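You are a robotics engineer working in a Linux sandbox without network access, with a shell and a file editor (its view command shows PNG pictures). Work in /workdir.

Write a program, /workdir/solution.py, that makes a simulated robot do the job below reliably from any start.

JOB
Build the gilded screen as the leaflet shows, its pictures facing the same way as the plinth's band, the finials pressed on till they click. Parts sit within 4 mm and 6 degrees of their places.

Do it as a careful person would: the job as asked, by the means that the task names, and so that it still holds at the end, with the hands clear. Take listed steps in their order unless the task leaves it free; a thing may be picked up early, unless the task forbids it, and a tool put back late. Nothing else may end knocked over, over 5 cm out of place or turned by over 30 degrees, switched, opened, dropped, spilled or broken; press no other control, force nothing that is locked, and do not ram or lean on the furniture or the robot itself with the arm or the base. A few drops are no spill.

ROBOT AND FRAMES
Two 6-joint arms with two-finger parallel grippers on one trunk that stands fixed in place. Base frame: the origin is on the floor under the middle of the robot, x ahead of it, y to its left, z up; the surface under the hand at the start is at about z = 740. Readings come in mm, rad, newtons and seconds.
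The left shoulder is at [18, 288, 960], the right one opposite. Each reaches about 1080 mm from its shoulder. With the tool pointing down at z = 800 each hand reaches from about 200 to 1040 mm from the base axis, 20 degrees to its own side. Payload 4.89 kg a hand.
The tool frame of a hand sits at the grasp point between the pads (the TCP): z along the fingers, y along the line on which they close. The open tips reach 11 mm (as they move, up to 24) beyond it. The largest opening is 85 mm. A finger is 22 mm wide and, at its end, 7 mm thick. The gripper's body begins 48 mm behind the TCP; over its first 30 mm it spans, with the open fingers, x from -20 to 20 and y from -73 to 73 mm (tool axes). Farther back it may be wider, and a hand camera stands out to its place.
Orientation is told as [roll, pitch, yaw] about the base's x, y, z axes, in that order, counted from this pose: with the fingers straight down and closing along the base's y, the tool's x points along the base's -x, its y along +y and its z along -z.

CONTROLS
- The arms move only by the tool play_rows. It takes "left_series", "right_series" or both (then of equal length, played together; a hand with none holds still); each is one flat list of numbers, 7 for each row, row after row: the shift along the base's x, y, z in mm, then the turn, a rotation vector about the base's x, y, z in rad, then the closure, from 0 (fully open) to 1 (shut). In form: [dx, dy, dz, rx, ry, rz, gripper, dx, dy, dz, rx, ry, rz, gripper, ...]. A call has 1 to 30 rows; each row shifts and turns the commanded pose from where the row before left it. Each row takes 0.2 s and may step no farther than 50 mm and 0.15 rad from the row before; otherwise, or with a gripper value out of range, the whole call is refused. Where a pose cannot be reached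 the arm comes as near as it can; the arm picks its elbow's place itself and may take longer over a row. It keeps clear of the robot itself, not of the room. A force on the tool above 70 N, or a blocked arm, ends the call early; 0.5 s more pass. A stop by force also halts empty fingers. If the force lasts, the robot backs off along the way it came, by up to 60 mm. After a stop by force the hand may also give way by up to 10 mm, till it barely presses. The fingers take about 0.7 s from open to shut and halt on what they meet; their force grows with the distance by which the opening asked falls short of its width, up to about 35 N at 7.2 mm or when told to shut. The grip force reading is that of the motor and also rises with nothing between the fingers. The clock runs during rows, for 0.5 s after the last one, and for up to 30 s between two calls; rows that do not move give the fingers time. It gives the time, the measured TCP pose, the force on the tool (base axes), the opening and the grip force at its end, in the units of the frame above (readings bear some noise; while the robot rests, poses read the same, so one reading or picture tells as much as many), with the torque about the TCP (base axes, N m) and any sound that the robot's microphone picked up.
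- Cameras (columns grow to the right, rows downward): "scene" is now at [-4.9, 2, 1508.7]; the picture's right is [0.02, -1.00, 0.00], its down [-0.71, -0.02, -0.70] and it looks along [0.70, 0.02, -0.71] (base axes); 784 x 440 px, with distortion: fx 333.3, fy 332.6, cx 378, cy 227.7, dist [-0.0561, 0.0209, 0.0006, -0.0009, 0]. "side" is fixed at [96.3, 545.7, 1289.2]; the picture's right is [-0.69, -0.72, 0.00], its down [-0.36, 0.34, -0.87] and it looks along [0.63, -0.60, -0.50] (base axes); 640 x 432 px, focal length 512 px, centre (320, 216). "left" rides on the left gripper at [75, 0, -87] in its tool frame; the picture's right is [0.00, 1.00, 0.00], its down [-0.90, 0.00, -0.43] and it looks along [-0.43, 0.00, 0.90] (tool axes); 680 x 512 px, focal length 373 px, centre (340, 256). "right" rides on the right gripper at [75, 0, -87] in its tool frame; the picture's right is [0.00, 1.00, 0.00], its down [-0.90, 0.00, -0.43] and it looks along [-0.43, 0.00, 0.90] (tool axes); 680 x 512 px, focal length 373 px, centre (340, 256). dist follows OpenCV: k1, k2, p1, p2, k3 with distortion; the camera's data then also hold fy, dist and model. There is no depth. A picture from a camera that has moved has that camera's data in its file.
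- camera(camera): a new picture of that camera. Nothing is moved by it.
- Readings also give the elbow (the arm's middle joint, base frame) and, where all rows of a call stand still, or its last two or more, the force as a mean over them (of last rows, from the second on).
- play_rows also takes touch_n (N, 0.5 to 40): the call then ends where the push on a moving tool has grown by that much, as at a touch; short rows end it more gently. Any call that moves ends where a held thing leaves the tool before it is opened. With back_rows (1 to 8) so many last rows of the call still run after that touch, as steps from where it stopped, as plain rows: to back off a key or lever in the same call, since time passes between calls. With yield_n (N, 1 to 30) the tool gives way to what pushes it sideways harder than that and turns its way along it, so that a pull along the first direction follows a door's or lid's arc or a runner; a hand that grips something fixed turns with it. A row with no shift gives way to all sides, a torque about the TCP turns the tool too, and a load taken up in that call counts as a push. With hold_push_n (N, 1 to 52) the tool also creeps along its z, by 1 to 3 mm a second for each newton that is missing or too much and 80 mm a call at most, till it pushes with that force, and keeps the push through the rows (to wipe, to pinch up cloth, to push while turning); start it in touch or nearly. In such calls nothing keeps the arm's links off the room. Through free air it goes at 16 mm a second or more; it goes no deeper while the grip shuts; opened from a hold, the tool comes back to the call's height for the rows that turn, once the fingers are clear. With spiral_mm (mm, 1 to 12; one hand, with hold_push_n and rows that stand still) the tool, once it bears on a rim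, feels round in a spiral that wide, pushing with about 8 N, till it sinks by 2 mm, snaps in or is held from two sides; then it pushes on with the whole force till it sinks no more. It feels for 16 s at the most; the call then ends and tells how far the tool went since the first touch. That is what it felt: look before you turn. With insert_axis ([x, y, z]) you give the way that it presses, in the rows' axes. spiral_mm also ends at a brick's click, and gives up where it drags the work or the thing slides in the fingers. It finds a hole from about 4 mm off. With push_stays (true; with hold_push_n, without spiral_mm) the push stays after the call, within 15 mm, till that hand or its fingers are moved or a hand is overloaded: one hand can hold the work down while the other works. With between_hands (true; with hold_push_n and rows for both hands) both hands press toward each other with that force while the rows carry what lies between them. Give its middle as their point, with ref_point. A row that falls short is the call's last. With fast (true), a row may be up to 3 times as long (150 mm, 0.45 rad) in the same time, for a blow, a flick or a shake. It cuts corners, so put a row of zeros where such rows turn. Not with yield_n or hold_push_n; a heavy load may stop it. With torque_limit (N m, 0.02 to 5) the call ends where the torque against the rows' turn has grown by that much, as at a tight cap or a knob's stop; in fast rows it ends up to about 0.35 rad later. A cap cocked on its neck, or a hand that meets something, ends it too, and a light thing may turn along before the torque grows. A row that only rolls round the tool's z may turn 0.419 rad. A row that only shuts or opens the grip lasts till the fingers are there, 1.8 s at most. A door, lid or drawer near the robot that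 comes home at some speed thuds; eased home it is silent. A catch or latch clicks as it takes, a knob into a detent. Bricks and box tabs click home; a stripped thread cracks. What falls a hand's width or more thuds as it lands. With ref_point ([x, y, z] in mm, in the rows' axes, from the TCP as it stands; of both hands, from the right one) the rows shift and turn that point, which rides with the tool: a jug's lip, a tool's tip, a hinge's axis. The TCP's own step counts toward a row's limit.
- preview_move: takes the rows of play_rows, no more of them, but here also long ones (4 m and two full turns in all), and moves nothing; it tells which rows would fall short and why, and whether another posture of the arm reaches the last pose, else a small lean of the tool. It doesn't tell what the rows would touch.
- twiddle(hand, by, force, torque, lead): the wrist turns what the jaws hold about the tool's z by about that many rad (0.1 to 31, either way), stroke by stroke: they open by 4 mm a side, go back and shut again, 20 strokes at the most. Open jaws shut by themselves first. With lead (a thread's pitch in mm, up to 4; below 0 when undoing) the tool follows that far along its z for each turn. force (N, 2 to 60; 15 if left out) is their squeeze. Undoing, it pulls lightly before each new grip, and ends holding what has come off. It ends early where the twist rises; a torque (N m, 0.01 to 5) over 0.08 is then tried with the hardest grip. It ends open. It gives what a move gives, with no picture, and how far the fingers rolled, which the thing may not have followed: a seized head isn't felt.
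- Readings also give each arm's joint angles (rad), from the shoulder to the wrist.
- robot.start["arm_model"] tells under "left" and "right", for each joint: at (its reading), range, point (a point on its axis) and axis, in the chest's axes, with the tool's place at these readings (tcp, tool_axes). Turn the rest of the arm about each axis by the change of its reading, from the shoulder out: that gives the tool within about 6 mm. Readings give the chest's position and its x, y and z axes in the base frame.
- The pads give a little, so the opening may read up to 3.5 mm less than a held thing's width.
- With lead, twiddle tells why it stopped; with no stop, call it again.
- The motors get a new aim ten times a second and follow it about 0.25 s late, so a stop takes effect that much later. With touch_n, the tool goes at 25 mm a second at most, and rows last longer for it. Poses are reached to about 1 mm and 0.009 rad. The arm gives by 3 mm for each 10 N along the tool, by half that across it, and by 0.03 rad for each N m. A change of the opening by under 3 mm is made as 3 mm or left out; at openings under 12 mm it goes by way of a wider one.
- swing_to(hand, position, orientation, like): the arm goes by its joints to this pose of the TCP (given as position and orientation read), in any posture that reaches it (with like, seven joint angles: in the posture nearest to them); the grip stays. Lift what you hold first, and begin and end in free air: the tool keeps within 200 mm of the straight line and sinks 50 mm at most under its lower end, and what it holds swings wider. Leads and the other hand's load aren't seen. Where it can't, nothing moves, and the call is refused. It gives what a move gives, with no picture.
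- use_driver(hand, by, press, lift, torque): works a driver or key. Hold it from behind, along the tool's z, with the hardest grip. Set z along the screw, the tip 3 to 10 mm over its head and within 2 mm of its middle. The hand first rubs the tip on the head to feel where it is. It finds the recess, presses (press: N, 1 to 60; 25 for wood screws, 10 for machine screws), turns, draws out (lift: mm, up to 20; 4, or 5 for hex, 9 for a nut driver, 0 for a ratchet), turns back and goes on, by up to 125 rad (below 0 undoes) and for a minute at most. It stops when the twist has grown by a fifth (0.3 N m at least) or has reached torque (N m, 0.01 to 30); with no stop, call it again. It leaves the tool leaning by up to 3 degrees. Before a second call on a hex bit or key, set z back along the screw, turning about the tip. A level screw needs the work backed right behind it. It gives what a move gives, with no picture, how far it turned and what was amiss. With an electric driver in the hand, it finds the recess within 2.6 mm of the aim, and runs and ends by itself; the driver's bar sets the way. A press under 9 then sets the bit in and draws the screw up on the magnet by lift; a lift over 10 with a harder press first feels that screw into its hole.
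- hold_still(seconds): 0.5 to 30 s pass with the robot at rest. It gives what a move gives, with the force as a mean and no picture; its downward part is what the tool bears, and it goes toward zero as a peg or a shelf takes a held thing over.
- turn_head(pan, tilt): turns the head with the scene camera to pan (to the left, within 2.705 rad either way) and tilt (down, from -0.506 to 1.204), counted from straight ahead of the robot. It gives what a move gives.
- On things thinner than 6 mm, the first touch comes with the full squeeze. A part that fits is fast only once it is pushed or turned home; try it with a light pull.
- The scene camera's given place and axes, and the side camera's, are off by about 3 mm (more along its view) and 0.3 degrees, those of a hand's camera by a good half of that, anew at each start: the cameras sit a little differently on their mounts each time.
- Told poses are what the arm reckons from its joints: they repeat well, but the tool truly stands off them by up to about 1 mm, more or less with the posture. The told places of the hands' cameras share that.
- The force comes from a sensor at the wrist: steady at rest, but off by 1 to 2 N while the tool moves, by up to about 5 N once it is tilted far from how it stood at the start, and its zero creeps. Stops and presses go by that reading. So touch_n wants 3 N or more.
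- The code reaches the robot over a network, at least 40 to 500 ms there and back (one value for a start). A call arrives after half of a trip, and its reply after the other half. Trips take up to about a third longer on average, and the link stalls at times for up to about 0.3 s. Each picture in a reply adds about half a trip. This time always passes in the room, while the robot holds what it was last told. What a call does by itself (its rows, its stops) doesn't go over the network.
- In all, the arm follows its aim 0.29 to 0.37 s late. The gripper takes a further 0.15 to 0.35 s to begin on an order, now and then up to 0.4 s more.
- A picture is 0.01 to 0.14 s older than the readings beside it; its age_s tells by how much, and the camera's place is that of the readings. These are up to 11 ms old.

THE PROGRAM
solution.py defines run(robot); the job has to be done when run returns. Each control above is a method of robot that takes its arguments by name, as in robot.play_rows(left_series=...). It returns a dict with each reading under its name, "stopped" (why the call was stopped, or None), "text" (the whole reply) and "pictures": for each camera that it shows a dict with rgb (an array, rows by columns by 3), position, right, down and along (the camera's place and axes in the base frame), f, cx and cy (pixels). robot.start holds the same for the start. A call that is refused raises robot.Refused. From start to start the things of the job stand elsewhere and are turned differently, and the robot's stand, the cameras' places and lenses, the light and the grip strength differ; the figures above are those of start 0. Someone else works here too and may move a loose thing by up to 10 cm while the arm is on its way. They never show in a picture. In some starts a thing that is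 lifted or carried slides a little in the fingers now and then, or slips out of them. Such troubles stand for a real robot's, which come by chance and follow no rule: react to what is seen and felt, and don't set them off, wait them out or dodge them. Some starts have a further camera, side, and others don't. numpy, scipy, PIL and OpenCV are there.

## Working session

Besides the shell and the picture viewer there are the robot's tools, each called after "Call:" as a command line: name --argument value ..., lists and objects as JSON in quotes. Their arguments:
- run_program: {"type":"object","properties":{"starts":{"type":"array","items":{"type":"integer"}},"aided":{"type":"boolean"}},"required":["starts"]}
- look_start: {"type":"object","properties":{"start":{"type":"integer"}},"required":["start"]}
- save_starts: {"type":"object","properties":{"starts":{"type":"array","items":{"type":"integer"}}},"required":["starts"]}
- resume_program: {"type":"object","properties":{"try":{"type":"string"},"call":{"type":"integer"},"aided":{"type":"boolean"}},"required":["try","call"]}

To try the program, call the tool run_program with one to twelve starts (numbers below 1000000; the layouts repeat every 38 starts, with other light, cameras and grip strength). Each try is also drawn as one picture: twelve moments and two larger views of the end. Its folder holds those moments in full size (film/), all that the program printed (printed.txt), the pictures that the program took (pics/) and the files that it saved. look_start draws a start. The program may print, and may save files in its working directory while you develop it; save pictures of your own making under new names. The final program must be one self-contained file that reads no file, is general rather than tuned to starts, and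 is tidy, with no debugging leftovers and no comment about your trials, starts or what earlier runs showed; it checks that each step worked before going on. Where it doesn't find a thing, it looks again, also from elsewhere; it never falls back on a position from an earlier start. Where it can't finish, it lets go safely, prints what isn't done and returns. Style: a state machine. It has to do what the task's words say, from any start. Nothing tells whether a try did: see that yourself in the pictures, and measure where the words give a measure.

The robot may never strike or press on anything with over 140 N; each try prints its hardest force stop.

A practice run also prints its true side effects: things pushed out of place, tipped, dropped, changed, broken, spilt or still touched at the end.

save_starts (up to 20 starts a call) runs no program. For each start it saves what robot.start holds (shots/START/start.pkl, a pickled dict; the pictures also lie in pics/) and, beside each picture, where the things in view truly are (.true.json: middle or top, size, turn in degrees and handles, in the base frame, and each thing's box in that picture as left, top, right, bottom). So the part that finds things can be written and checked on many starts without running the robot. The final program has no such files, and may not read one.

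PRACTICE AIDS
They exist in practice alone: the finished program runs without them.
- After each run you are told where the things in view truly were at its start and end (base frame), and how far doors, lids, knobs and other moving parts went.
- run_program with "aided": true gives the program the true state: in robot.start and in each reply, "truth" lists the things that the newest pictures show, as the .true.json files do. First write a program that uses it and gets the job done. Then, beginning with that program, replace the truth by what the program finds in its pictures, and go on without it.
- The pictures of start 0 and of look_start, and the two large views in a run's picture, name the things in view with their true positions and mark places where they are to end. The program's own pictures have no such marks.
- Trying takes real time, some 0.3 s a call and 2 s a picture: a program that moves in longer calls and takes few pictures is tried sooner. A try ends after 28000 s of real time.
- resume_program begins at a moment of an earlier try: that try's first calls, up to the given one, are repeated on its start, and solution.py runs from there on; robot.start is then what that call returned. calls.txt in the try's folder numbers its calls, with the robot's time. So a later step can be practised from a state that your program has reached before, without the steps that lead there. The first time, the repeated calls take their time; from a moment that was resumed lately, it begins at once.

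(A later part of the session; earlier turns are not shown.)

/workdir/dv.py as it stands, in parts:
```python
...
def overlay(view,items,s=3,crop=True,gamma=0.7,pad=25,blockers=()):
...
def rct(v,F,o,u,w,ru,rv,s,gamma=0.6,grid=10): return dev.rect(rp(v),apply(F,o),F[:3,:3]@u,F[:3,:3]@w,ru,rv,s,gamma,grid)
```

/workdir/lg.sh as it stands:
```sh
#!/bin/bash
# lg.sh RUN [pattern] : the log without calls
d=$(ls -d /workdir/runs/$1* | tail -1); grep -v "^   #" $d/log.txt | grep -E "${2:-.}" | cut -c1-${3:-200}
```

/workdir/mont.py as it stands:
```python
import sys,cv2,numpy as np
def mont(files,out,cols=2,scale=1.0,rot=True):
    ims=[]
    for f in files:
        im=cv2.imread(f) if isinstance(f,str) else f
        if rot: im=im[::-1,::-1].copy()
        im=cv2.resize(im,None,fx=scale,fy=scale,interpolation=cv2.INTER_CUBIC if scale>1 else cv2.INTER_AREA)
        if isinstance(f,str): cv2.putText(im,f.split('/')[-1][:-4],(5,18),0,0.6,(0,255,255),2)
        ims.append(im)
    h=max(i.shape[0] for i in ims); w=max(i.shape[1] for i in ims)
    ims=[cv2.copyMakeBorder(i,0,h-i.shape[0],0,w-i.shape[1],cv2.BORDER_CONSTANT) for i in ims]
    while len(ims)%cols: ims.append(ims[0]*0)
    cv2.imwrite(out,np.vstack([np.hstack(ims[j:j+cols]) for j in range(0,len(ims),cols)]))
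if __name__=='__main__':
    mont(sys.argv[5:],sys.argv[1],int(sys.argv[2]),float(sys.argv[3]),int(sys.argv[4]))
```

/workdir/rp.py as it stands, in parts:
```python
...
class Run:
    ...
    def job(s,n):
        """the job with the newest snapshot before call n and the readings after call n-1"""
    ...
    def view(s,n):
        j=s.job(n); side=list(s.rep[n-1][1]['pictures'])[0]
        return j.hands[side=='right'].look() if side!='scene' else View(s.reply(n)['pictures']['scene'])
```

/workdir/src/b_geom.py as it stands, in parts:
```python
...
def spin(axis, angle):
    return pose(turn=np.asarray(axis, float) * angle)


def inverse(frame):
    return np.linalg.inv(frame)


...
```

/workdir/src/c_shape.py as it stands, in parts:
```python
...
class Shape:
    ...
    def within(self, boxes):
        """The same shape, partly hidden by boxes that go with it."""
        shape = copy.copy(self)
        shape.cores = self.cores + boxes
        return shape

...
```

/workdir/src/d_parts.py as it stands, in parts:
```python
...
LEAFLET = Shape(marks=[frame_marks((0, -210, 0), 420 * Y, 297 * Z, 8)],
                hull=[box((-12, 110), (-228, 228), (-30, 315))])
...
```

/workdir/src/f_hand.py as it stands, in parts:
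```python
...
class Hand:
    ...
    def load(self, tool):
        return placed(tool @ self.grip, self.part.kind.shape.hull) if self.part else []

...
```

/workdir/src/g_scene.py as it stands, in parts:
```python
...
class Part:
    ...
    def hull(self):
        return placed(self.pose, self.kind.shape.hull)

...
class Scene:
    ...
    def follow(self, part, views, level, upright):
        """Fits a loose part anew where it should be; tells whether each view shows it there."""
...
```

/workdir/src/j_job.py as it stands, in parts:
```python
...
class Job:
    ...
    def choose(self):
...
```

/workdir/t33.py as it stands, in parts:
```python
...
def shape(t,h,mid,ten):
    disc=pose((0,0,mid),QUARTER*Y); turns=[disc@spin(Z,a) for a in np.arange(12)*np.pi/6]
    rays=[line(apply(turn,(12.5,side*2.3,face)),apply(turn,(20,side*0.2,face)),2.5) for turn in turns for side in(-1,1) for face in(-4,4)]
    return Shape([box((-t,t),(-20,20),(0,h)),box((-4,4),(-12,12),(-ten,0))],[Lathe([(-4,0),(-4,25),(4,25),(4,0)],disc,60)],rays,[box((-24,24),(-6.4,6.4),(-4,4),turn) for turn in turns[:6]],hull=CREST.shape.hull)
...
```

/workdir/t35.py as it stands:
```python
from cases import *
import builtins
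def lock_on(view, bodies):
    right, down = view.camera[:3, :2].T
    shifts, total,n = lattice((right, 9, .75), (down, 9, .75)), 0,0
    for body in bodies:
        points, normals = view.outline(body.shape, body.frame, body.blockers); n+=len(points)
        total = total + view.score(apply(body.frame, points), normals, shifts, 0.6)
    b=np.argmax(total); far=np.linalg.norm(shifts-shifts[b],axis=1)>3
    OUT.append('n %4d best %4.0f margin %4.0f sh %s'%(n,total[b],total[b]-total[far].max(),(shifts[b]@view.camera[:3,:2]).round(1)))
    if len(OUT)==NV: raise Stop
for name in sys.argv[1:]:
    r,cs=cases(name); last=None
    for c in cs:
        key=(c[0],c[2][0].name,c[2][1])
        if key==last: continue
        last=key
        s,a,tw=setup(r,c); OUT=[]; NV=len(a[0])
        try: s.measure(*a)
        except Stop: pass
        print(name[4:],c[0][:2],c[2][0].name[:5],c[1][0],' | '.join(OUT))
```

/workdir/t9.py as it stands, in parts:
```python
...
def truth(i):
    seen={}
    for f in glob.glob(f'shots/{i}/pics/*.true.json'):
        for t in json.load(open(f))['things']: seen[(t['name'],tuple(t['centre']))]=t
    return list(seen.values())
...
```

```bash
cd /workdir && sed -i 's/^for name in sys.argv/import dv as DV; DV.lock_on=lock_on\nfor name in sys.argv/' t35.py && (OMP_NUM_THREADS=1 python t35.py 015_start4 & OMP_NUM_THREADS=1 python t35.py 015_start25 > v/o2.txt; wait; cat v/o2.txt)
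```

```text
start4 AL post 51 n  131 best  113 margin   33 sh [0.8 0. ] | n  254 best  242 margin   80 sh [-0.   0.8]
start4 CH post 64 n  112 best   94 margin   25 sh [0.8 0.8] | n  204 best  195 margin   53 sh [-0.   0.8]
start4 AL post 78 n  239 best  179 margin   25 sh [ 0.7 -0.7] | n  481 best  440 margin  143 sh [-0.   0.7]
start4 CH post 88 n  390 best  281 margin   49 sh [0. 0.] | n  431 best  392 margin  115 sh [0.  0.8]
start4 AL post 102 n  278 best  211 margin   59 sh [0. 0.] | n  477 best  427 margin  152 sh [0.7 0.7]
start4 CH post 117 n  495 best  374 margin   72 sh [0. 0.] | n  427 best  385 margin  125 sh [0.7 0.7]
start4 AL post 131 n  245 best  180 margin   55 sh [0. 0.] | n  344 best  315 margin   85 sh [0.7 0.7]
start4 CH post 143 n  580 best  437 margin   47 sh [0. 0.] | n  291 best  269 margin   54 sh [0.7 0.7]
start4 AL green 160 n  309 best  215 margin   43 sh [-0.   1.5] | n 1141 best  956 margin  158 sh [-0.  -0.7]
start4 CH green 172 n  518 best  373 margin   65 sh [0.7 1.5] | n 1077 best  903 margin  143 sh [-0.  -0.7]
start4 AL green 189 n  405 best  268 margin   40 sh [-0.8  0.8] | n 1033 best  875 margin  148 sh [0.8 0. ]
start4 CH green 202 n  556 best  392 margin   50 sh [-0.7  0.8] | n  982 best  828 margin  140 sh [0.8 0. ]
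start4 AL green 219 n  412 best  277 margin   58 sh [-0.   0.7] | n  756 best  659 margin  113 sh [0. 0.]
start4 CH green 230 n  582 best  427 margin   89 sh [-0.   0.8] | n  707 best  616 margin  101 sh [0. 0.]
start4 AL rail 247 n  430 best  307 margin   71 sh [-0.  -2.3] | n 1005 best  853 margin  164 sh [-0.7  0. ]
start4 CH rail 262 n  651 best  464 margin   92 sh [-0.  -2.3] | n  987 best  839 margin  164 sh [-0.7  0. ]
start4 AL rail 306 n  378 best  271 margin   37 sh [-0.8 -0. ] | n  971 best  815 margin  143 sh [-1.5  1.5]
start4 CH rail 318 n  559 best  384 margin   46 sh [0. 0.] | n  958 best  803 margin  125 sh [-1.5  1.5]
start4 AL rail 337 n  302 best  200 margin   34 sh [-0.7 -0.8] | n  709 best  607 margin  112 sh [-1.5  1.5]
start4 CH rail 350 n  550 best  387 margin   58 sh [-0.8 -0.8] | n  709 best  614 margin  120 sh [-1.5  1.5]
start4 AL lily  370 n  419 best  298 margin   29 sh [-1.5  2.3] | n 1082 best  897 margin  148 sh [-0.  -1.5]
start4 CH lily  381 n  562 best  398 margin   62 sh [-1.5  2.2] | n 1043 best  870 margin  145 sh [ 0.  -1.5]
start4 AL olive 398 n  402 best  280 margin   29 sh [-0.   0.7] | n 1052 best  881 margin  168 sh [1.5 0.8]
start4 CH olive 410 n  779 best  563 margin   65 sh [0.7 0.7] | n 1013 best  839 margin  165 sh [1.5 0.8]
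start4 AL star  427 n  622 best  441 margin   44 sh [-0.   0.8] | n  889 best  749 margin  164 sh [ 1.5 -2.3]
start4 CH star  441 n 1094 best  789 margin   98 sh [0. 0.] | n  851 best  719 margin  139 sh [ 1.5 -2.3]
start4 AL beam 456 n   69 best   51 margin    3 sh [ 3. -9.] | n  905 best  765 margin  111 sh [-0.7  0.7]
start4 CH beam 510 n  150 best  115 margin   25 sh [1.5 0. ] | n  616 best  560 margin   65 sh [-0.7  0.8]
start4 AL finia 525 n  682 best  600 margin  210 sh [-0.8  1.5] | n  483 best  429 margin   89 sh [-0.7 -0.8]
start4 CH finia 540 n  753 best  658 margin  184 sh [-0.8  2.2] | n  450 best  403 margin   67 sh [-0.8 -0.8]
start4 AL finia 557 n  209 best  182 margin   47 sh [ 0.  -1.5] | n  451 best  319 margin   42 sh [-0.   1.5]
start4 CH finia 569 n  347 best  307 margin   62 sh [ 0.  -1.5] | n  515 best  371 margin   47 sh [-0.7  1.5]
start4 AL finia 584 n  264 best  243 margin   55 sh [ 0.  -1.5] | n  233 best  197 margin   62 sh [-0.   0.8]
start4 CH finia 597 n  435 best  387 margin   59 sh [ 0.  -0.7] | n  662 best  561 margin  116 sh [-0.   0.8]
start4 AL finia 614 n  118 best  100 margin   29 sh [ 0.  -0.8] | n  257 best  194 margin   21 sh [0. 0.]
start4 CH finia 625 n  272 best  241 margin   42 sh [-0.8 -1.5] | n  280 best  209 margin   27 sh [-0.   0.7]
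start4 AL crest 640 n  146 best   98 margin   10 sh [-0.   0.8] | n  592 best  532 margin   81 sh [ 0.8 -0. ]
start4 CH crest 650 n  174 best  120 margin    6 sh [-0.   0.8] | n  557 best  494 margin   88 sh [0. 0.]
start25 AL post 51 n  120 best   99 margin   38 sh [-1.5 -0.8] | n  257 best  245 margin   76 sh [-0.7 -0.7]
start25 CH post 61 n  252 best  214 margin   47 sh [-1.5 -0.8] | n  207 best  196 margin   47 sh [-0.7 -0.7]
start25 AL post 76 n  231 best  150 margin   49 sh [ 0.  -0.7] | n  484 best  426 margin  100 sh [-0.7 -0.7]
start25 CH post 86 n  284 best  195 margin   53 sh [ 0.  -0.7] | n  435 best  387 margin   81 sh [-0.7 -0.7]
start25 AL post 100 n  208 best  132 margin   38 sh [0. 0.] | n  490 best  427 margin  117 sh [-0.  -0.8]
start25 CH post 114 n  210 best  128 margin   24 sh [ 0.  -0.8] | n  439 best  379 margin   95 sh [ 0.  -0.8]
start25 AL post 128 n  195 best  125 margin   38 sh [ 0.  -0.8] | n  387 best  320 margin   69 sh [-0.8 -1.5]
start25 CH post 142 n  175 best  107 margin   26 sh [ 0.  -0.7] | n  337 best  281 margin   45 sh [-0.8 -1.5]
start25 AL green 159 n  319 best  222 margin   53 sh [2.2 0. ] | n 1118 best  867 margin  119 sh [-1.5 -1.5]
start25 CH green 172 n  543 best  390 margin   59 sh [2.2 0.7] | n 1056 best  824 margin  113 sh [-1.5 -1.5]
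start25 AL green 191 n  419 best  252 margin   50 sh [-3.  0.] | n 1022 best  888 margin  169 sh [0. 0.]
start25 CH green 204 n  550 best  354 margin   49 sh [-2.3  0. ] | n  973 best  837 margin  155 sh [-0.7  0. ]
start25 AL green 258 n  422 best  302 margin   51 sh [-0.  -0.8] | n  936 best  766 margin  130 sh [ 0.  -1.5]
start25 CH green 269 n  592 best  434 margin   77 sh [-0.8 -0.8] | n  904 best  743 margin  120 sh [ 0.  -2.2]
start25 AL rail 303 n  351 best  247 margin   44 sh [-1.5  0. ] | n 1029 best  881 margin  171 sh [0. 0.]
start25 CH rail 315 n  577 best  368 margin   71 sh [-2.3  0. ] | n 1020 best  875 margin  174 sh [0. 0.]
start25 AL rail 333 n  320 best  213 margin   30 sh [-0.8  0.8] | n  966 best  795 margin  123 sh [0.7 0. ]
start25 CH rail 348 n  571 best  357 margin   44 sh [0. 0.] | n  954 best  797 margin  117 sh [0.8 0. ]
start25 AL rail 378 n  374 best  286 margin   57 sh [-0.8  0.8] | n 1034 best  850 margin  155 sh [-0.7 -1.5]
start25 CH rail 390 n  619 best  462 margin   69 sh [-0.8  0.8] | n 1015 best  835 margin  157 sh [-0.7 -1.5]
start25 AL lily  409 n  417 best  320 margin   41 sh [-0.   0.7] | n 1147 best  930 margin  144 sh [-0.7 -2.2]
start25 CH lily  421 n  554 best  410 margin   58 sh [0. 0.] | n 1143 best  931 margin  139 sh [-0.7 -2.2]
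start25 AL olive 439 n  420 best  306 margin   30 sh [-0.   0.7] | n 1141 best  913 margin  161 sh [-0.8 -1.5]
start25 CH olive 450 n  781 best  583 margin   71 sh [0.7 0. ] | n 1108 best  879 margin  151 sh [-0.8 -2.3]
start25 AL star  468 n  621 best  437 margin   33 sh [0. 0.] | n  833 best  675 margin  122 sh [-0.8 -2.2]
start25 CH star  482 n 1012 best  729 margin  106 sh [0. 0.] | n  793 best  641 margin  114 sh [-0.7 -2.2]
start25 AL beam 496 n   70 best   41 margin    0 sh [ 1.5 -2.2] | n  916 best  777 margin   96 sh [-0.7  0. ]
```

```bash
cd /workdir && cat sub.py t21.py t9.py; ls v/found*.pkl | wc -l; ls -la v/found*.pkl | head -50 | awk '{print $8,$9}' | tr '\n' ' '
```

```text
def sub(p,*pairs):
    p='/workdir/src/'+p if '/' not in p else p
    s=open(p).read()
    for a,b in zip(pairs[::2],pairs[1::2]):
        assert s.count(a)==1,(p,a,s.count(a)); s=s.replace(a,b)
    open(p,'w').write(s)
from dv import *
K={k.name:k for k in KINDS}
def world(s):
    st=pickle.load(open(f'shots/{s}/start.pkl','rb'))
    class R: start=st
    link=Link(R); hands=[Hand(x,link) for x in('left','right')]; hands[0].other,hands[1].other=hands[1],hands[0]
    jig,leaf,hold,parts=pickle.load(open(f'v/found{s}.pkl','rb')); sc=Scene(jig); sc.leaflet=leaf; sc.holders=hold; sc.parts=[Part(K[n],p) for n,p in parts]
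    return sc,hands
def go(s):
    sc,hands=world(s); out=f'--- {s} {sc.jig[:2,3].round()}\n'
    j=Job.__new__(Job); j.hands=hands; j.scene=sc; j.troubles=0; j.surveys=9
    while sc.next_slots():
        t=time.time(); r=j.choose(); best=j.plan
        if not best:
            slot=sc.next_slots()[0]; slot.filled=True; out+=f"{slot.kind.name[:4]}{slot.seat[1,3]:+.0f} NONE {time.time()-t:.0f}s| "; continue
        slot=best.slot; slot.filled=True; sc.parts.remove(best.part); l=best.legs[0]; a=best.part.pose@l.grasp.tool; b=sc.jig@slot.seat@best.twin@best.legs[-1].grasp.tool
        if len(best.legs)>1 or best.cost>5 or time.time()-t>15: out+=f"{slot.kind.name[:4]}{slot.seat[1,3]:+.0f} {'>'.join(l.hand.side[0]+'%.0f'%l.grasp.width for l in best.legs)} c{best.cost:.1f} {np.degrees(np.arccos(-a[2,2])):.0f}/{np.degrees(np.arccos(-b[2,2])):.0f} s{best.sink} {time.time()-t:.0f}s| "
    return out
if __name__=='__main__':
    from multiprocessing import Pool
    for o in Pool(2).imap(go,[int(a) for a in sys.argv[1:]]): print(o)
from dv import *
def truth(i):
    seen={}
    for f in glob.glob(f'shots/{i}/pics/*.true.json'):
        for t in json.load(open(f))['things']: seen[(t['name'],tuple(t['centre']))]=t
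    return list(seen.values())
if __name__=='__main__':
  S={}; leaf=[]
  for i in range(38):
    s=pickle.load(open(f'shots/{i}/start.pkl','rb')); T=truth(i)
    o=np.array([t for t in T if t['name']=='sun crest'][0]['centre'])-[639,-390,789]; P=o+[714,-45,782]
    for c in('left','right','scene'):
        v=View(s['pictures'][c])
        def col(pts):
            pts=np.array(pts,float).reshape(-1,3); px=v.project(pts); ok=v.inside(px)&((px[:,1]<300)|(abs(px[:,0]-340)<110)|(c=='scene'))&(px[:,1]<470)
            if ok.sum()==0: return None
            return np.median(np.stack([sample(v.gold,px[ok]),sample(v.red,px[ok]),sample(v.light,px[ok])],1),0)
        b=col(P+[-100,0,-30]+lattice((X,30,10),(Y,350,20)))
        if b is None: continue
        S.setdefault((c,'board'),[]).append(b)
        it={'table':P+[-205,0,-42]+lattice((Y,350,20)),'plinth':P+[-25,0,0]+lattice((Y,130,20)),'clamp':P+[[-56,140,-24],[-56,-140,-24]],'leaf':P+[[175,90,10]],'cloth':P+[[60,520,0]]}
        for t in T:
            k=t['name']; ce=np.array(t['centre'])
            if k=='grooved post': it['pin']=ce+[0,0,75]
            elif 'panel' in k: it[k]=ce+[-4,0,8]+lattice((Y,24,8),(Z,4,4))
            elif k=='top beam': it[k]=ce+[0,0,9]+lattice((np.array([np.cos(np.radians(t['yaw'])),np.sin(np.radians(t['yaw'])),0]),100,20))
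            else: it[k]=ce+lattice((X,6,3),(Y,6,3))
        for k,p in it.items():
            r=col(p)
            if r is not None: S.setdefault((c=='scene',k),[]).append(r-b)
    v=View(s['pictures']['scene']); 
    leaf.append(dev.rect(dict(rp(v),cx=v.centre[0],cy=v.centre[1]),P+[150,-45,-42],-Y,unit(np.array([.5,0,.87])),(-200,200),(0,300),0.6,1.0,1000))
  for k,v in sorted(S.items(),key=str):
    v=np.array(v); print(k,len(v),*[np.round(np.percentile(v[:,j],[3,25,50,75,97]),2) for j in range(3)])
  mont(leaf,'v/a.png',8,1,False)
13
09:15 v/found0.pkl 08:16 v/found1.pkl 08:16 v/found10.pkl 08:17 v/found13.pkl 08:18 v/found2.pkl 08:17 v/found20.pkl 08:17 v/found25.pkl 08:18 v/found3.pkl 08:18 v/found37.pkl 11:41 v/found4.pkl 08:19 v/found5.pkl 08:19 v/found6.pkl 08:16 v/found7.pkl 
```

```bash
cd /workdir && for s in 3 25; do ./lg.sh 015_start$s . 170 | awk '/CHOOSE call 20[0-9]/{f=1} /plan rail/{f=0} f' ; echo; done; ./lg.sh 015_start25 . 170 | awk '/plan rail/{f=1} /ALIGN/{if(f)exit} f'; ls runs/015_start25; cat runs/015_start25/printed.txt
```

```text
CHOOSE call 208 t 537.2 real 1863
  plan green panel -82.0 cost 5.05 sink 34 from [-15.3 -343.7 -2.9] [('right', 8, 30, [0.0, 0.0, 51.1], [0.0, 0.0, -1.0])]
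APPROACH call 208 t 537.2 real 1869
  paint nan
  follow green panel True q 0.75 [5.5 -0.8 -1.6 0.5 -4.9 4.2]
  follow green panel False q 0.31 [-0.0 -0.0 -0.0 0.0 0.0 -0.0]
  PRINT Looking for the green panel again.
SEARCH call 216 t 557.6 real 1887
  paint 1.0
  follow lily panel True q 0.49 [-1.9 1.6 -0.9 0.1 2.2 -0.8]
  paint 0.86
  follow star panel True q 0.51 [-0.5 -0.6 -0.5 -0.1 1.0 0.1]
  paint 0.55
  follow olive panel True q 0.62 [0.6 -0.0 0.2 0.1 -0.1 0.0]
  paint 0.83
  follow crest True q 0.5 [0.1 0.6 -1.7 -0.2 -1.4 -1.0]
  paint 1.0
  follow beam True q 0.64 [0.0 0.5 -0.2 0.3 0.9 -0.2]
  search green panel False [] 0s
  search green panel True [] 1s
SURVEY call 226 t 580.0 real 1909
  follow lily panel False q 0.39 [0.0 0.0 0.0 -0.0 -0.0 -0.0]
  paint 0.86
  follow star panel True q 0.51 [0.9 0.1 1.8 -0.3 -1.5 -0.2]
  paint 1.0
  follow olive panel True q 0.58 [-0.5 0.1 0.2 0.0 0.2 0.0]
  follow crest False q 0.37 [0.0 0.0 0.0 -0.0 -0.0 -0.0]
  paint 0.97
  follow beam True q 0.76 [-0.1 -0.3 -0.1 -0.6 -0.2 0.1]
  paint 1.0
  follow rail True q 0.7 [-0.1 -0.0 -0.3 -0.2 0.4 -0.1]
  paint 0.93
  follow rail True q 0.57 [-0.2 0.1 0.3 -0.0 0.3 -0.0]
  paint 0.6
  follow rail True q 0.63 [0.4 -0.1 0.4 -0.2 -0.8 0.4]
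  paint 0.9
  follow finial True q 0.67 [-0.3 0.2 -0.1 0.3 -0.4 -0.0]
  paint 0.9
  follow finial True q 0.68 [-0.3 0.1 0.0 -0.2 -0.7 -0.1]
  paint 1.0
  follow finial True q 0.69 [0.1 0.0 0.2 0.4 -0.7 -0.2]
  paint 1.0
  follow finial True q 0.69 [0.1 -0.0 0.2 0.4 0.1 -0.0]
  search green panel False [([-14.0, -345.0, -7.0], 0.62)] 1s
  search lily panel False [([96.0, -345.0, 10.0], 0.47)] 1s
  search crest False [([-75.0, -345.0, 13.0], 0.57)] 3s
CHOOSE call 261 t 638.2 real 1978
  plan green panel -82.0 cost 4.23 sink 34 from [-14.0 -344.7 -6.8] [('right', 8, 30, [0.0, 0.0, 51.1], [0.0, 0.0, -1.0])]
APPROACH call 261 t 638.2 real 1984
  paint 1.0
  follow green panel True q 0.61 [0.7 1.6 0.3 1.1 -0.9 -0.3]
  paint 1.0
  follow green panel True q 0.57 [-1.6 -0.3 0.4 -0.6 2.5 0.6]
GRASP call 267 t 666.1 real 2002
CARRY call 271 t 676.6 real 2013
ALIGN call 275 t 689.6 real 2028
  measure 2 q 0.74 off [0.9 -1.4 143.8 0.4 -0.2 0.3] moved [-0.1 -0.4 0.8 0.3 -0.1 0.2] anchor [-0.0 -0.3] jig [713.8 -94.1 781.6 -0.1] 1s
  measure 2 q 0.7 off [0.2 -0.1 133.9 -0.7 0.8 -0.2] moved [0.5 -0.0 0.2 -0.1 -0.0 -0.0] anchor [-0.3 -0.3] jig [714.3 -94.1 781.6 -0.1] 1s
INSERT call 285 t 704.1 real 2049
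RELEASE call 288 t 715.7 real 2066
CHECK call 290 t 719.7 real 2070
  measure 2 q 0.55 off [-0.1 -1.8 0.0 0.4 0.0 -0.1] moved [-0.0 -1.7 0.6 0.4 0.0 -0.1] anchor [-0.1 -0.2] jig [714.2 -94.1 781.6 -0.1] 1s
  paint 1.0
CHOOSE call 293 t 727.4 real 2077

CHOOSE call 207 t 506.7 real 1818
SURVEY call 207 t 506.7 real 1820
  paint 1.0
  follow green panel True q 0.7 [2.5 -0.0 -0.1 0.1 -3.4 0.1]
  follow lily panel False q 0.36 [0.0 0.0 0.0 -0.0 -0.0 -0.0]
  paint 0.95
  follow star panel True q 0.58 [-0.5 0.1 -0.0 -0.0 0.5 -0.1]
  paint 1.0
  follow olive panel True q 0.67 [0.0 0.3 -0.1 0.1 0.0 0.0]
  paint 0.79
  follow crest True q 0.72 [0.1 -0.2 -0.2 -0.1 -0.2 -0.0]
  paint 1.0
  follow beam True q 0.49 [-0.2 -0.3 0.4 0.4 1.1 0.1]
  paint 1.0
  follow rail True q 0.43 [0.1 0.2 0.6 0.3 -0.3 -0.2]
  paint 0.87
  follow rail True q 0.65 [0.2 0.3 -0.1 -0.1 0.5 0.0]
  paint 1.0
  follow rail True q 0.52 [0.2 -0.0 -0.0 0.3 -0.3 -0.2]
  paint 0.9
  follow finial True q 0.6 [-0.4 -0.3 0.5 -1.0 -0.5 0.1]
  paint 1.0
  follow finial True q 0.48 [-0.2 0.1 -0.1 0.0 0.1 0.0]
  paint 0.71
  follow finial True q 0.55 [-0.8 3.7 0.1 -3.4 -0.3 0.5]
  search lily panel False [([96.0, -346.0, 11.0], 0.59)] 1s
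CHOOSE call 245 t 568.0 real 1887
  plan green panel -82.0 cost 4.25 sink 34 from [42.4 -345.8 -5.9] [('right', 8, 30, [0.0, 0.0, 51.1], [0.0, 0.0, -1.0])]
APPROACH call 245 t 568.0 real 1892
  paint 1.0
  follow green panel True q 0.64 [1.9 -0.1 -0.2 0.0 -2.6 -0.5]
  paint 1.0
  follow green panel True q 0.63 [-6.1 -0.0 1.1 0.1 8.3 0.4]
GRASP call 249 t 585.8 real 1905
CARRY call 253 t 595.5 real 1915
ALIGN call 257 t 609.4 real 1931
  measure 2 q 0.62 off [-0.3 0.6 142.7 -0.2 0.5 -0.2] moved [-0.4 0.7 -0.2 -0.1 0.4 0.1] anchor [-0.1 -0.4] jig [663.8 6.2 782.0 0.0] 1s
  measure 2 q 0.58 off [-0.1 -0.0 133.9 0.1 0.0 -0.0] moved [0.3 0.1 0.6 0.2 -0.0 0.1] anchor [-0.0 -0.4] jig [664.1 6.2 782.0 -0.0] 1s
INSERT call 263 t 614.1 real 1942
RELEASE call 266 t 626.9 real 1955
CHECK call 268 t 630.7 real 1959
  measure 2 q 0.64 off [0.4 -2.9 -0.8 0.3 -0.7 0.3] moved [0.6 -3.5 -0.6 0.3 -0.7 0.4] anchor [-0.0 -0.3] jig [664.3 5.5 782.0 0.1] 1s
  paint 1.0
CHOOSE call 271 t 639.3 real 1967

  plan rail -82.0 cost 3.23 sink 16 from [-82.2 225.0 -20.7] [('left', 18, 40, [0.0, 0.0, 29.6], [0.0, 0.0, -1.0])]
APPROACH call 271 t 639.3 real 1973
  paint 1.0
  follow rail True q 0.61 [1.7 0.2 -2.1 1.2 -1.3 2.0]
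  follow rail False q 0.39 [0.0 -0.0 0.0 -0.0 0.0 0.0]
  PRINT Looking for the rail again.
SEARCH call 276 t 654.0 real 1986
  paint 1.0
  follow beam True q 0.65 [-2.5 -1.1 0.8 -0.4 8.3 -0.2]
  paint 0.93
  follow rail True q 0.48 [-2.6 -0.7 -0.3 -1.1 8.6 0.0]
  paint 0.92
  follow rail True q 0.57 [-0.8 -0.5 -0.4 0.6 -0.2 -1.3]
  paint 1.0
  follow finial True q 0.56 [0.8 -1.7 -0.6 -1.8 -1.3 0.2]
  paint 0.64
  follow finial True q 0.59 [-3.8 -5.2 1.4 0.1 -2.3 -0.4]
  paint 0.95
  follow finial True q 0.61 [0.5 1.1 0.0 0.8 1.2 -0.2]
  search rail False [([129.0, 267.0, -21.0], 0.48), ([86.0, 429.0, -32.0], 0.57), ([-83.0, 225.0, -22.0], 0.55)] 3s
CHOOSE call 290 t 682.8 real 2014
  plan rail -82.0 cost 3.13 sink 16 from [-82.5 224.9 -22.2] [('left', 18, 40, [0.0, 0.0, 29.6], [0.0, 0.0, -1.0])]
APPROACH call 290 t 682.8 real 2019
  paint 1.0
  follow rail True q 0.61 [2.0 -1.1 1.3 -0.2 -6.9 -0.0]
  paint 0.5
  follow rail True q 0.47 [1.3 -0.1 -1.8 -0.3 0.5 -0.2]
GRASP call 294 t 698.9 real 2032
CARRY call 298 t 708.5 real 2042
calls.txt
film
film.png
log.txt
pics
printed.txt
rec.pkl
solution.py
built 13 calls 730 t 1532 real 3111 ALI:beam INS:beam ALI:beam ALI:beam ALI:beam SEA: SUR: APP:beam APP:beam APP:beam
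```

```bash
cd /workdir && cat > t36.py <<'E'
from rp import *
import dv as DV
ims=[]
def case(name,c):
    r=Run(name); j=r.job(c+1); j.choose()
    cams=[n for n in r.files if n>c][:2]; views=[r.view(n) for n in cams]; p=j.plan.part; s=j.scene
    sh=p.kind.shape.within(p.holder)
    ims.append(overlay(views[0],[(sh,p.pose)],2,pad=40))
    s.follow(p,views[:1],3,1); q=p.quality
    ims.append(overlay(views[0],[(sh,p.pose)],2,pad=40))
    s.follow(p,views,1.2,1.2); print(name,c,q,p.quality)
    ims.append(overlay(views[1],[(sh,p.pose)],2,pad=40))
case('015_start25',271); case('015_start4',265); case('015_start3',208)
mont(ims,'v/a.png',3,1,False)
E
OMP_NUM_THREADS=1 python t36.py
```

```text
015_start25 271 0.6058548890772578 0.3906963818199533
015_start4 265 0.6286630987827957 0.4028894682407595
015_start3 208 0.45808635117363716 0.31634181089048324
```

View /workdir/v/a.png

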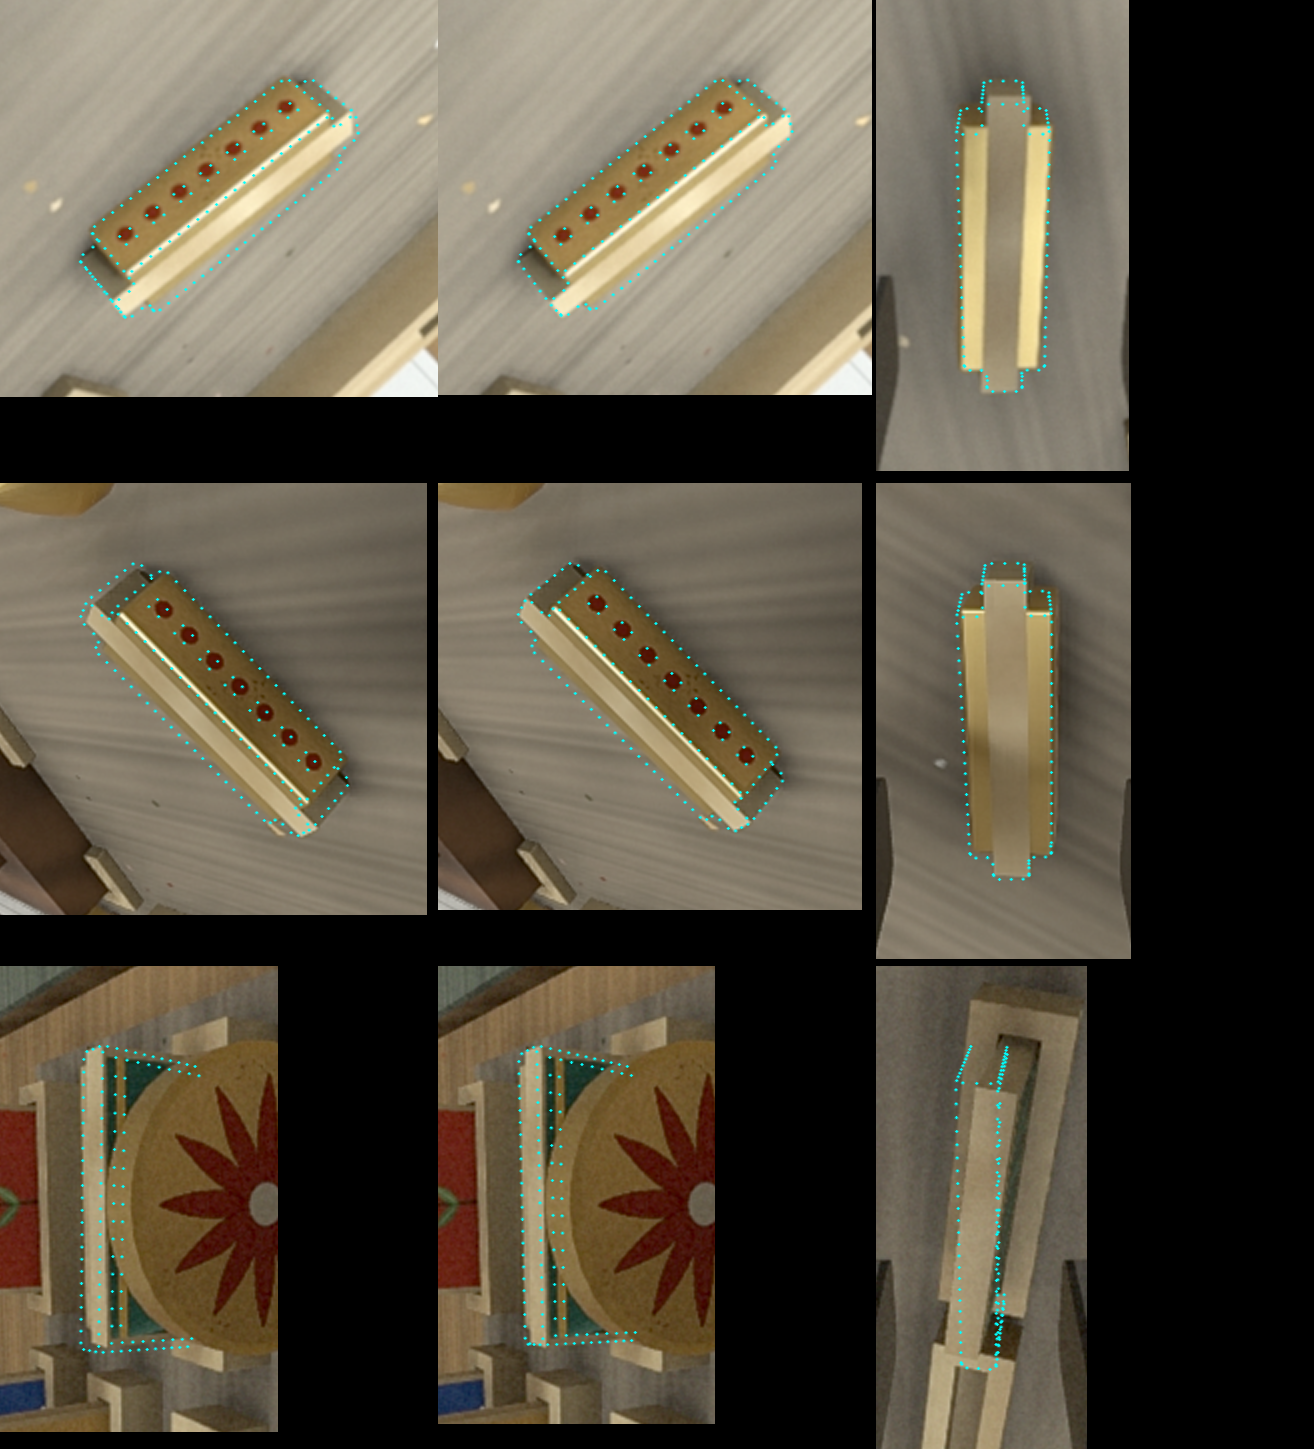

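```bash
cd /workdir && ls v | head -80 | tr '\n' ' '; ls runs | tr '\n' ' '; python - <<'E'
import json,glob
for s in (3,4,25):
    seen=set()
    for f in glob.glob(f'/workdir/shots/{s}/pics/*.true.json'):
        d=json.load(open(f))
        for t in d['things']:
            if 'rail' in t['name'] and tuple(t['centre']) not in seen: seen.add(tuple(t['centre'])); print(s,t)
print({k:v for k,v in d.items() if k!='things'})
E
```

```text
a.png b.png c.png found0.pkl found1.pkl found10.pkl found13.pkl found2.pkl found20.pkl found25.pkl found3.pkl found37.pkl found4.pkl found5.pkl found6.pkl found7.pkl m0.png m1.png m2.png m3.png m4.png o2.txt prof s0_left.png s0_right.png s0_scene.png s0_side.png 003_start13 004_start0 005_start0 006_start1 006_start10 006_start13 006_start2 006_start20 006_start25 006_start3 006_start37 006_start4 006_start5 006_start6 006_start7 007_start0 008_start0 009_start0 010_start0 011_start0 012_start0 013_start0 014_start0 015_start1 015_start10 015_start13 015_start2 015_start25 015_start3 015_start4 015_start5 015_start6 015_start7 015_start8 015_start9 3 {'name': 'gilded rail', 'centre': [621.0, 173.0, 760.0], 'size': [68.0, 18.0, 16.0], 'yaw': 88.0, 'tilt': 0, 'foot_top_z': [752.0, 768.0], 'box': [335, 306, 352, 333]}
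3 {'name': 'gilded rail', 'centre': [853.0, 157.0, 757.0], 'size': [68.0, 18.0, 16.0], 'yaw': 47.0, 'tilt': 21, 'foot_top_z': [739.0, 775.0], 'box': [205, 299, 222, 316]}
3 {'name': 'gilded rail', 'centre': [890.0, 242.0, 748.0], 'size': [68.0, 18.0, 16.0], 'yaw': -99.0, 'tilt': 0, 'foot_top_z': [740.0, 756.0], 'box': [172, 315, 199, 342]}
4 {'name': 'gilded rail', 'centre': [696.0, 382.0, 760.0], 'size': [68.0, 18.0, 16.0], 'yaw': -54.0, 'tilt': 0, 'foot_top_z': [752.0, 768.0], 'box': [159, 192, 193, 204]}
4 {'name': 'gilded rail', 'centre': [650.0, 308.0, 760.0], 'size': [68.0, 18.0, 16.0], 'yaw': -149.0, 'tilt': 0, 'foot_top_z': [752.0, 768.0], 'box': [161, 205, 185, 227]}
4 {'name': 'gilded rail', 'centre': [871.0, 305.0, 748.0], 'size': [68.0, 18.0, 16.0], 'yaw': 129.0, 'tilt': 0, 'foot_top_z': [740.0, 756.0], 'box': [275, 188, 284, 198]}
25 {'name': 'gilded rail', 'centre': [750.0, 433.0, 749.0], 'size': [68.0, 18.0, 16.0], 'yaw': 168.0, 'tilt': 90, 'foot_top_z': [740.0, 758.0], 'box': [233, 228, 245, 235]}
25 {'name': 'gilded rail', 'centre': [582.0, 229.0, 760.0], 'size': [68.0, 18.0, 16.0], 'yaw': 77.0, 'tilt': 0, 'foot_top_z': [752.0, 768.0], 'box': [219, 250, 232, 264]}
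25 {'name': 'gilded rail', 'centre': [793.0, 271.0, 760.0], 'size': [68.0, 18.0, 16.0], 'yaw': -81.0, 'tilt': 0, 'foot_top_z': [752.0, 768.0]}
{'time_s': 0.0}
```

```bash
cd /workdir && python - <<'E'
import json,glob,collections
C=collections.defaultdict(collections.Counter)
for s in range(38):
    seen=set()
    for f in glob.glob(f'/workdir/shots/{s}/pics/*.true.json'):
        for t in json.load(open(f))['things']:
            if tuple(t['centre']) not in seen: seen.add(tuple(t['centre'])); C[t['name']][t.get('tilt')]+=1
for k,v in C.items(): print(k,sorted(v.items(),key=str))
E
cat > t37.py <<'E'
from rp import *
ims=[]
for name,n in (('015_start25',497),('015_start3',292)):
    r=Run(name); v=r.view(n); L=r.job(n).scene.leaflet[0][0]@inverse(LEAFLET.hull[0][0])
    ims.append(rct(v,L,(0,0,0),-Y,Z,(-210,210),(0,297),2.2,0.9,1000))
mont(ims,'v/a.png',2,1,False)
E
python t37.py
```

```text
grooved post [(0, 152)]
short green panel [(0, 114)]
gilded rail [(0, 100), (11, 1), (15, 1), (16, 1), (19, 3), (20, 1), (21, 1), (22, 1), (90, 5)]
lily panel [(0, 38)]
olive panel [(0, 38)]
star panel [(0, 38)]
top beam [(0, 35), (12, 1), (13, 1), (15, 1)]
sun crest [(0, 38)]
acorn finial [(72, 1), (85, 37)]
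```

View /workdir/v/a.png

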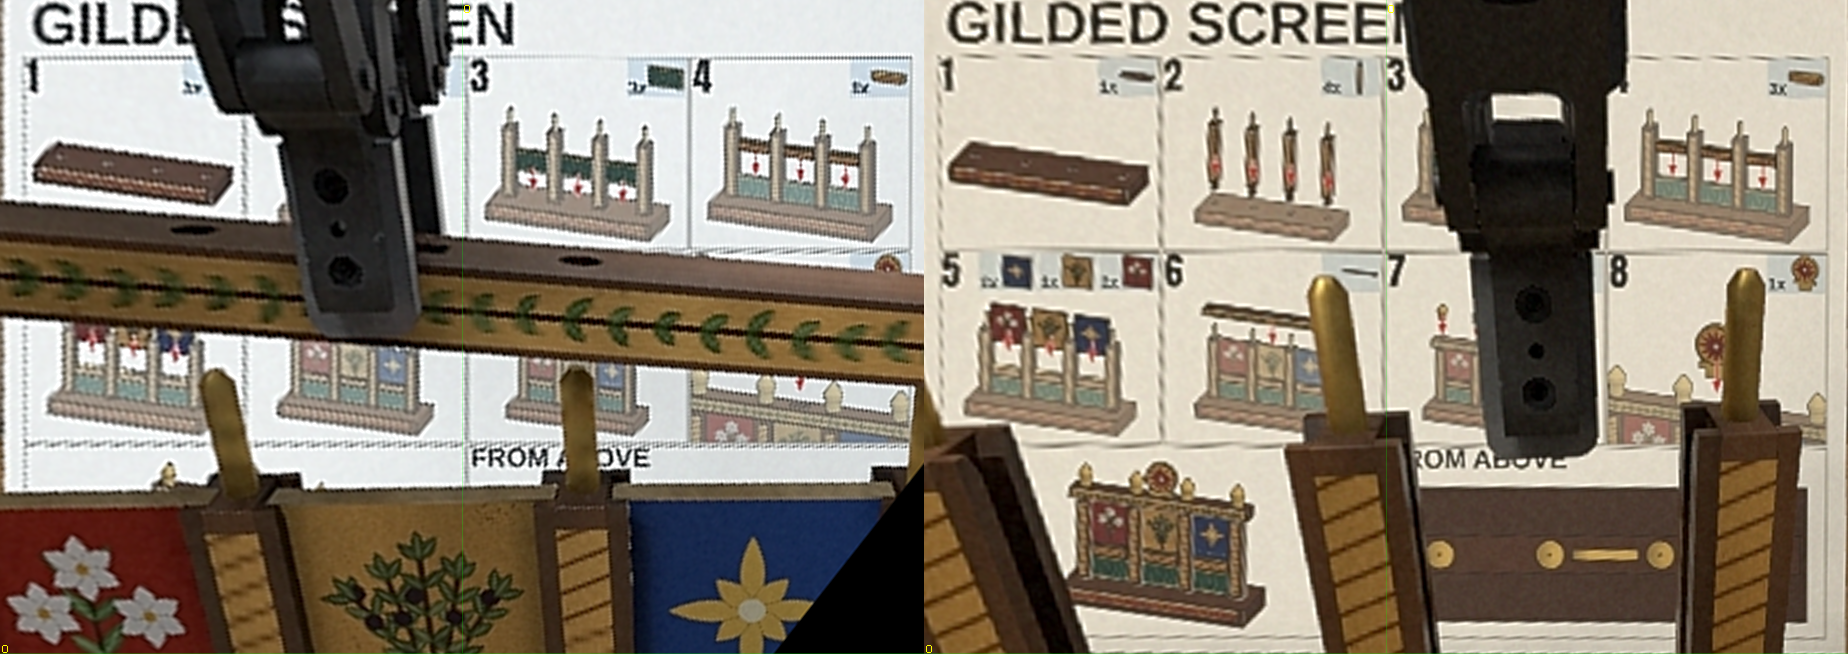

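```bash
cd /workdir && cat > t38.py <<'E'
from t9 import *
import matplotlib
E
cat > t38.py <<'E'
from t9 import *
ims=[]
for i in range(38):
    T=truth(i); o=np.array([t for t in T if t['name']=='sun crest'][0]['centre'])-[639,-390,789]; P=o+[714,-45,782]
    im=np.full((230,460,3),255,np.uint8); px=lambda p:(int(250-p[1]/2),int(115-p[0]/2))
    def rect(c,h,yaw,col,th=1): 
        q=[px(np.array(c[:2])+(spin(Z,np.radians(yaw))[:2,:2]@(np.array(s)*h))) for s in ((1,1),(1,-1),(-1,-1),(-1,1))]; cv2.polylines(im,[np.array(q)],True,col,th)
    rect((-19,2.5),(149,397),0,(150,150,150)); rect((0,0),(50,150),0,(0,0,100))
    for t in T:
        c=np.array(t['centre'])-P; h=np.array(t['size'][:2])/2
        odd=t['tilt'] not in (0,85)
        if 'finial' in t['name']: h=np.array([17,10])
        rect(c,h,t['yaw'],(0,0,255) if odd else (0,130,0) if 'finial' in t['name'] else (0,0,0),1)
        if odd: print(i,t['name'],c,t['yaw'],t['tilt'],np.array(t['foot_top_z'])-P[2])
    cv2.putText(im,'%d  %d,%d'%(i,P[0],P[1]),(170,20),0,.6,(255,0,0),2); ims.append(im)
mont(ims,'v/a.png',4,1,False)
E
python t38.py
```

```text
1 gilded rail [ -9. 413. -26.] 134.0 19 [-43.  -8.]
3 gilded rail [139. 252. -25.] 47.0 21 [-43.  -7.]
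4 top beam [-184.  -48.  -25.] -97.0 15 [-42.  -7.]
5 gilded rail [129. 411. -25.] 107.0 19 [-44.  -6.]
6 gilded rail [162. 375. -28.] -10.0 11 [-43. -14.]
10 gilded rail [149. 348. -33.] 92.0 90 [-42. -24.]
12 acorn finial [-146.  395.  -20.] 135.0 72 [-38.  -1.]
13 gilded rail [ 68. 424. -33.] -167.0 90 [-42. -24.]
13 top beam [-185. -158.  -24.] -80.0 13 [-42.  -7.]
14 gilded rail [142. 352. -26.] 135.0 19 [-43.  -8.]
17 gilded rail [143. 339. -25.] -179.0 16 [-42.  -8.]
20 gilded rail [153. 309. -33.] -87.0 90 [-42. -24.]
20 top beam [-186.  -98.  -24.] 79.0 12 [-42.  -7.]
23 gilded rail [146. 392. -26.] -16.0 15 [-43.  -9.]
25 gilded rail [ 86. 428. -33.] 168.0 90 [-42. -24.]
28 gilded rail [-89. 406. -24.] 86.0 20 [-43.  -5.]
34 gilded rail [ 84. 414. -27.] 22.0 22 [-43. -11.]
37 gilded rail [-64. 428. -33.] -1.0 90 [-42. -24.]
```

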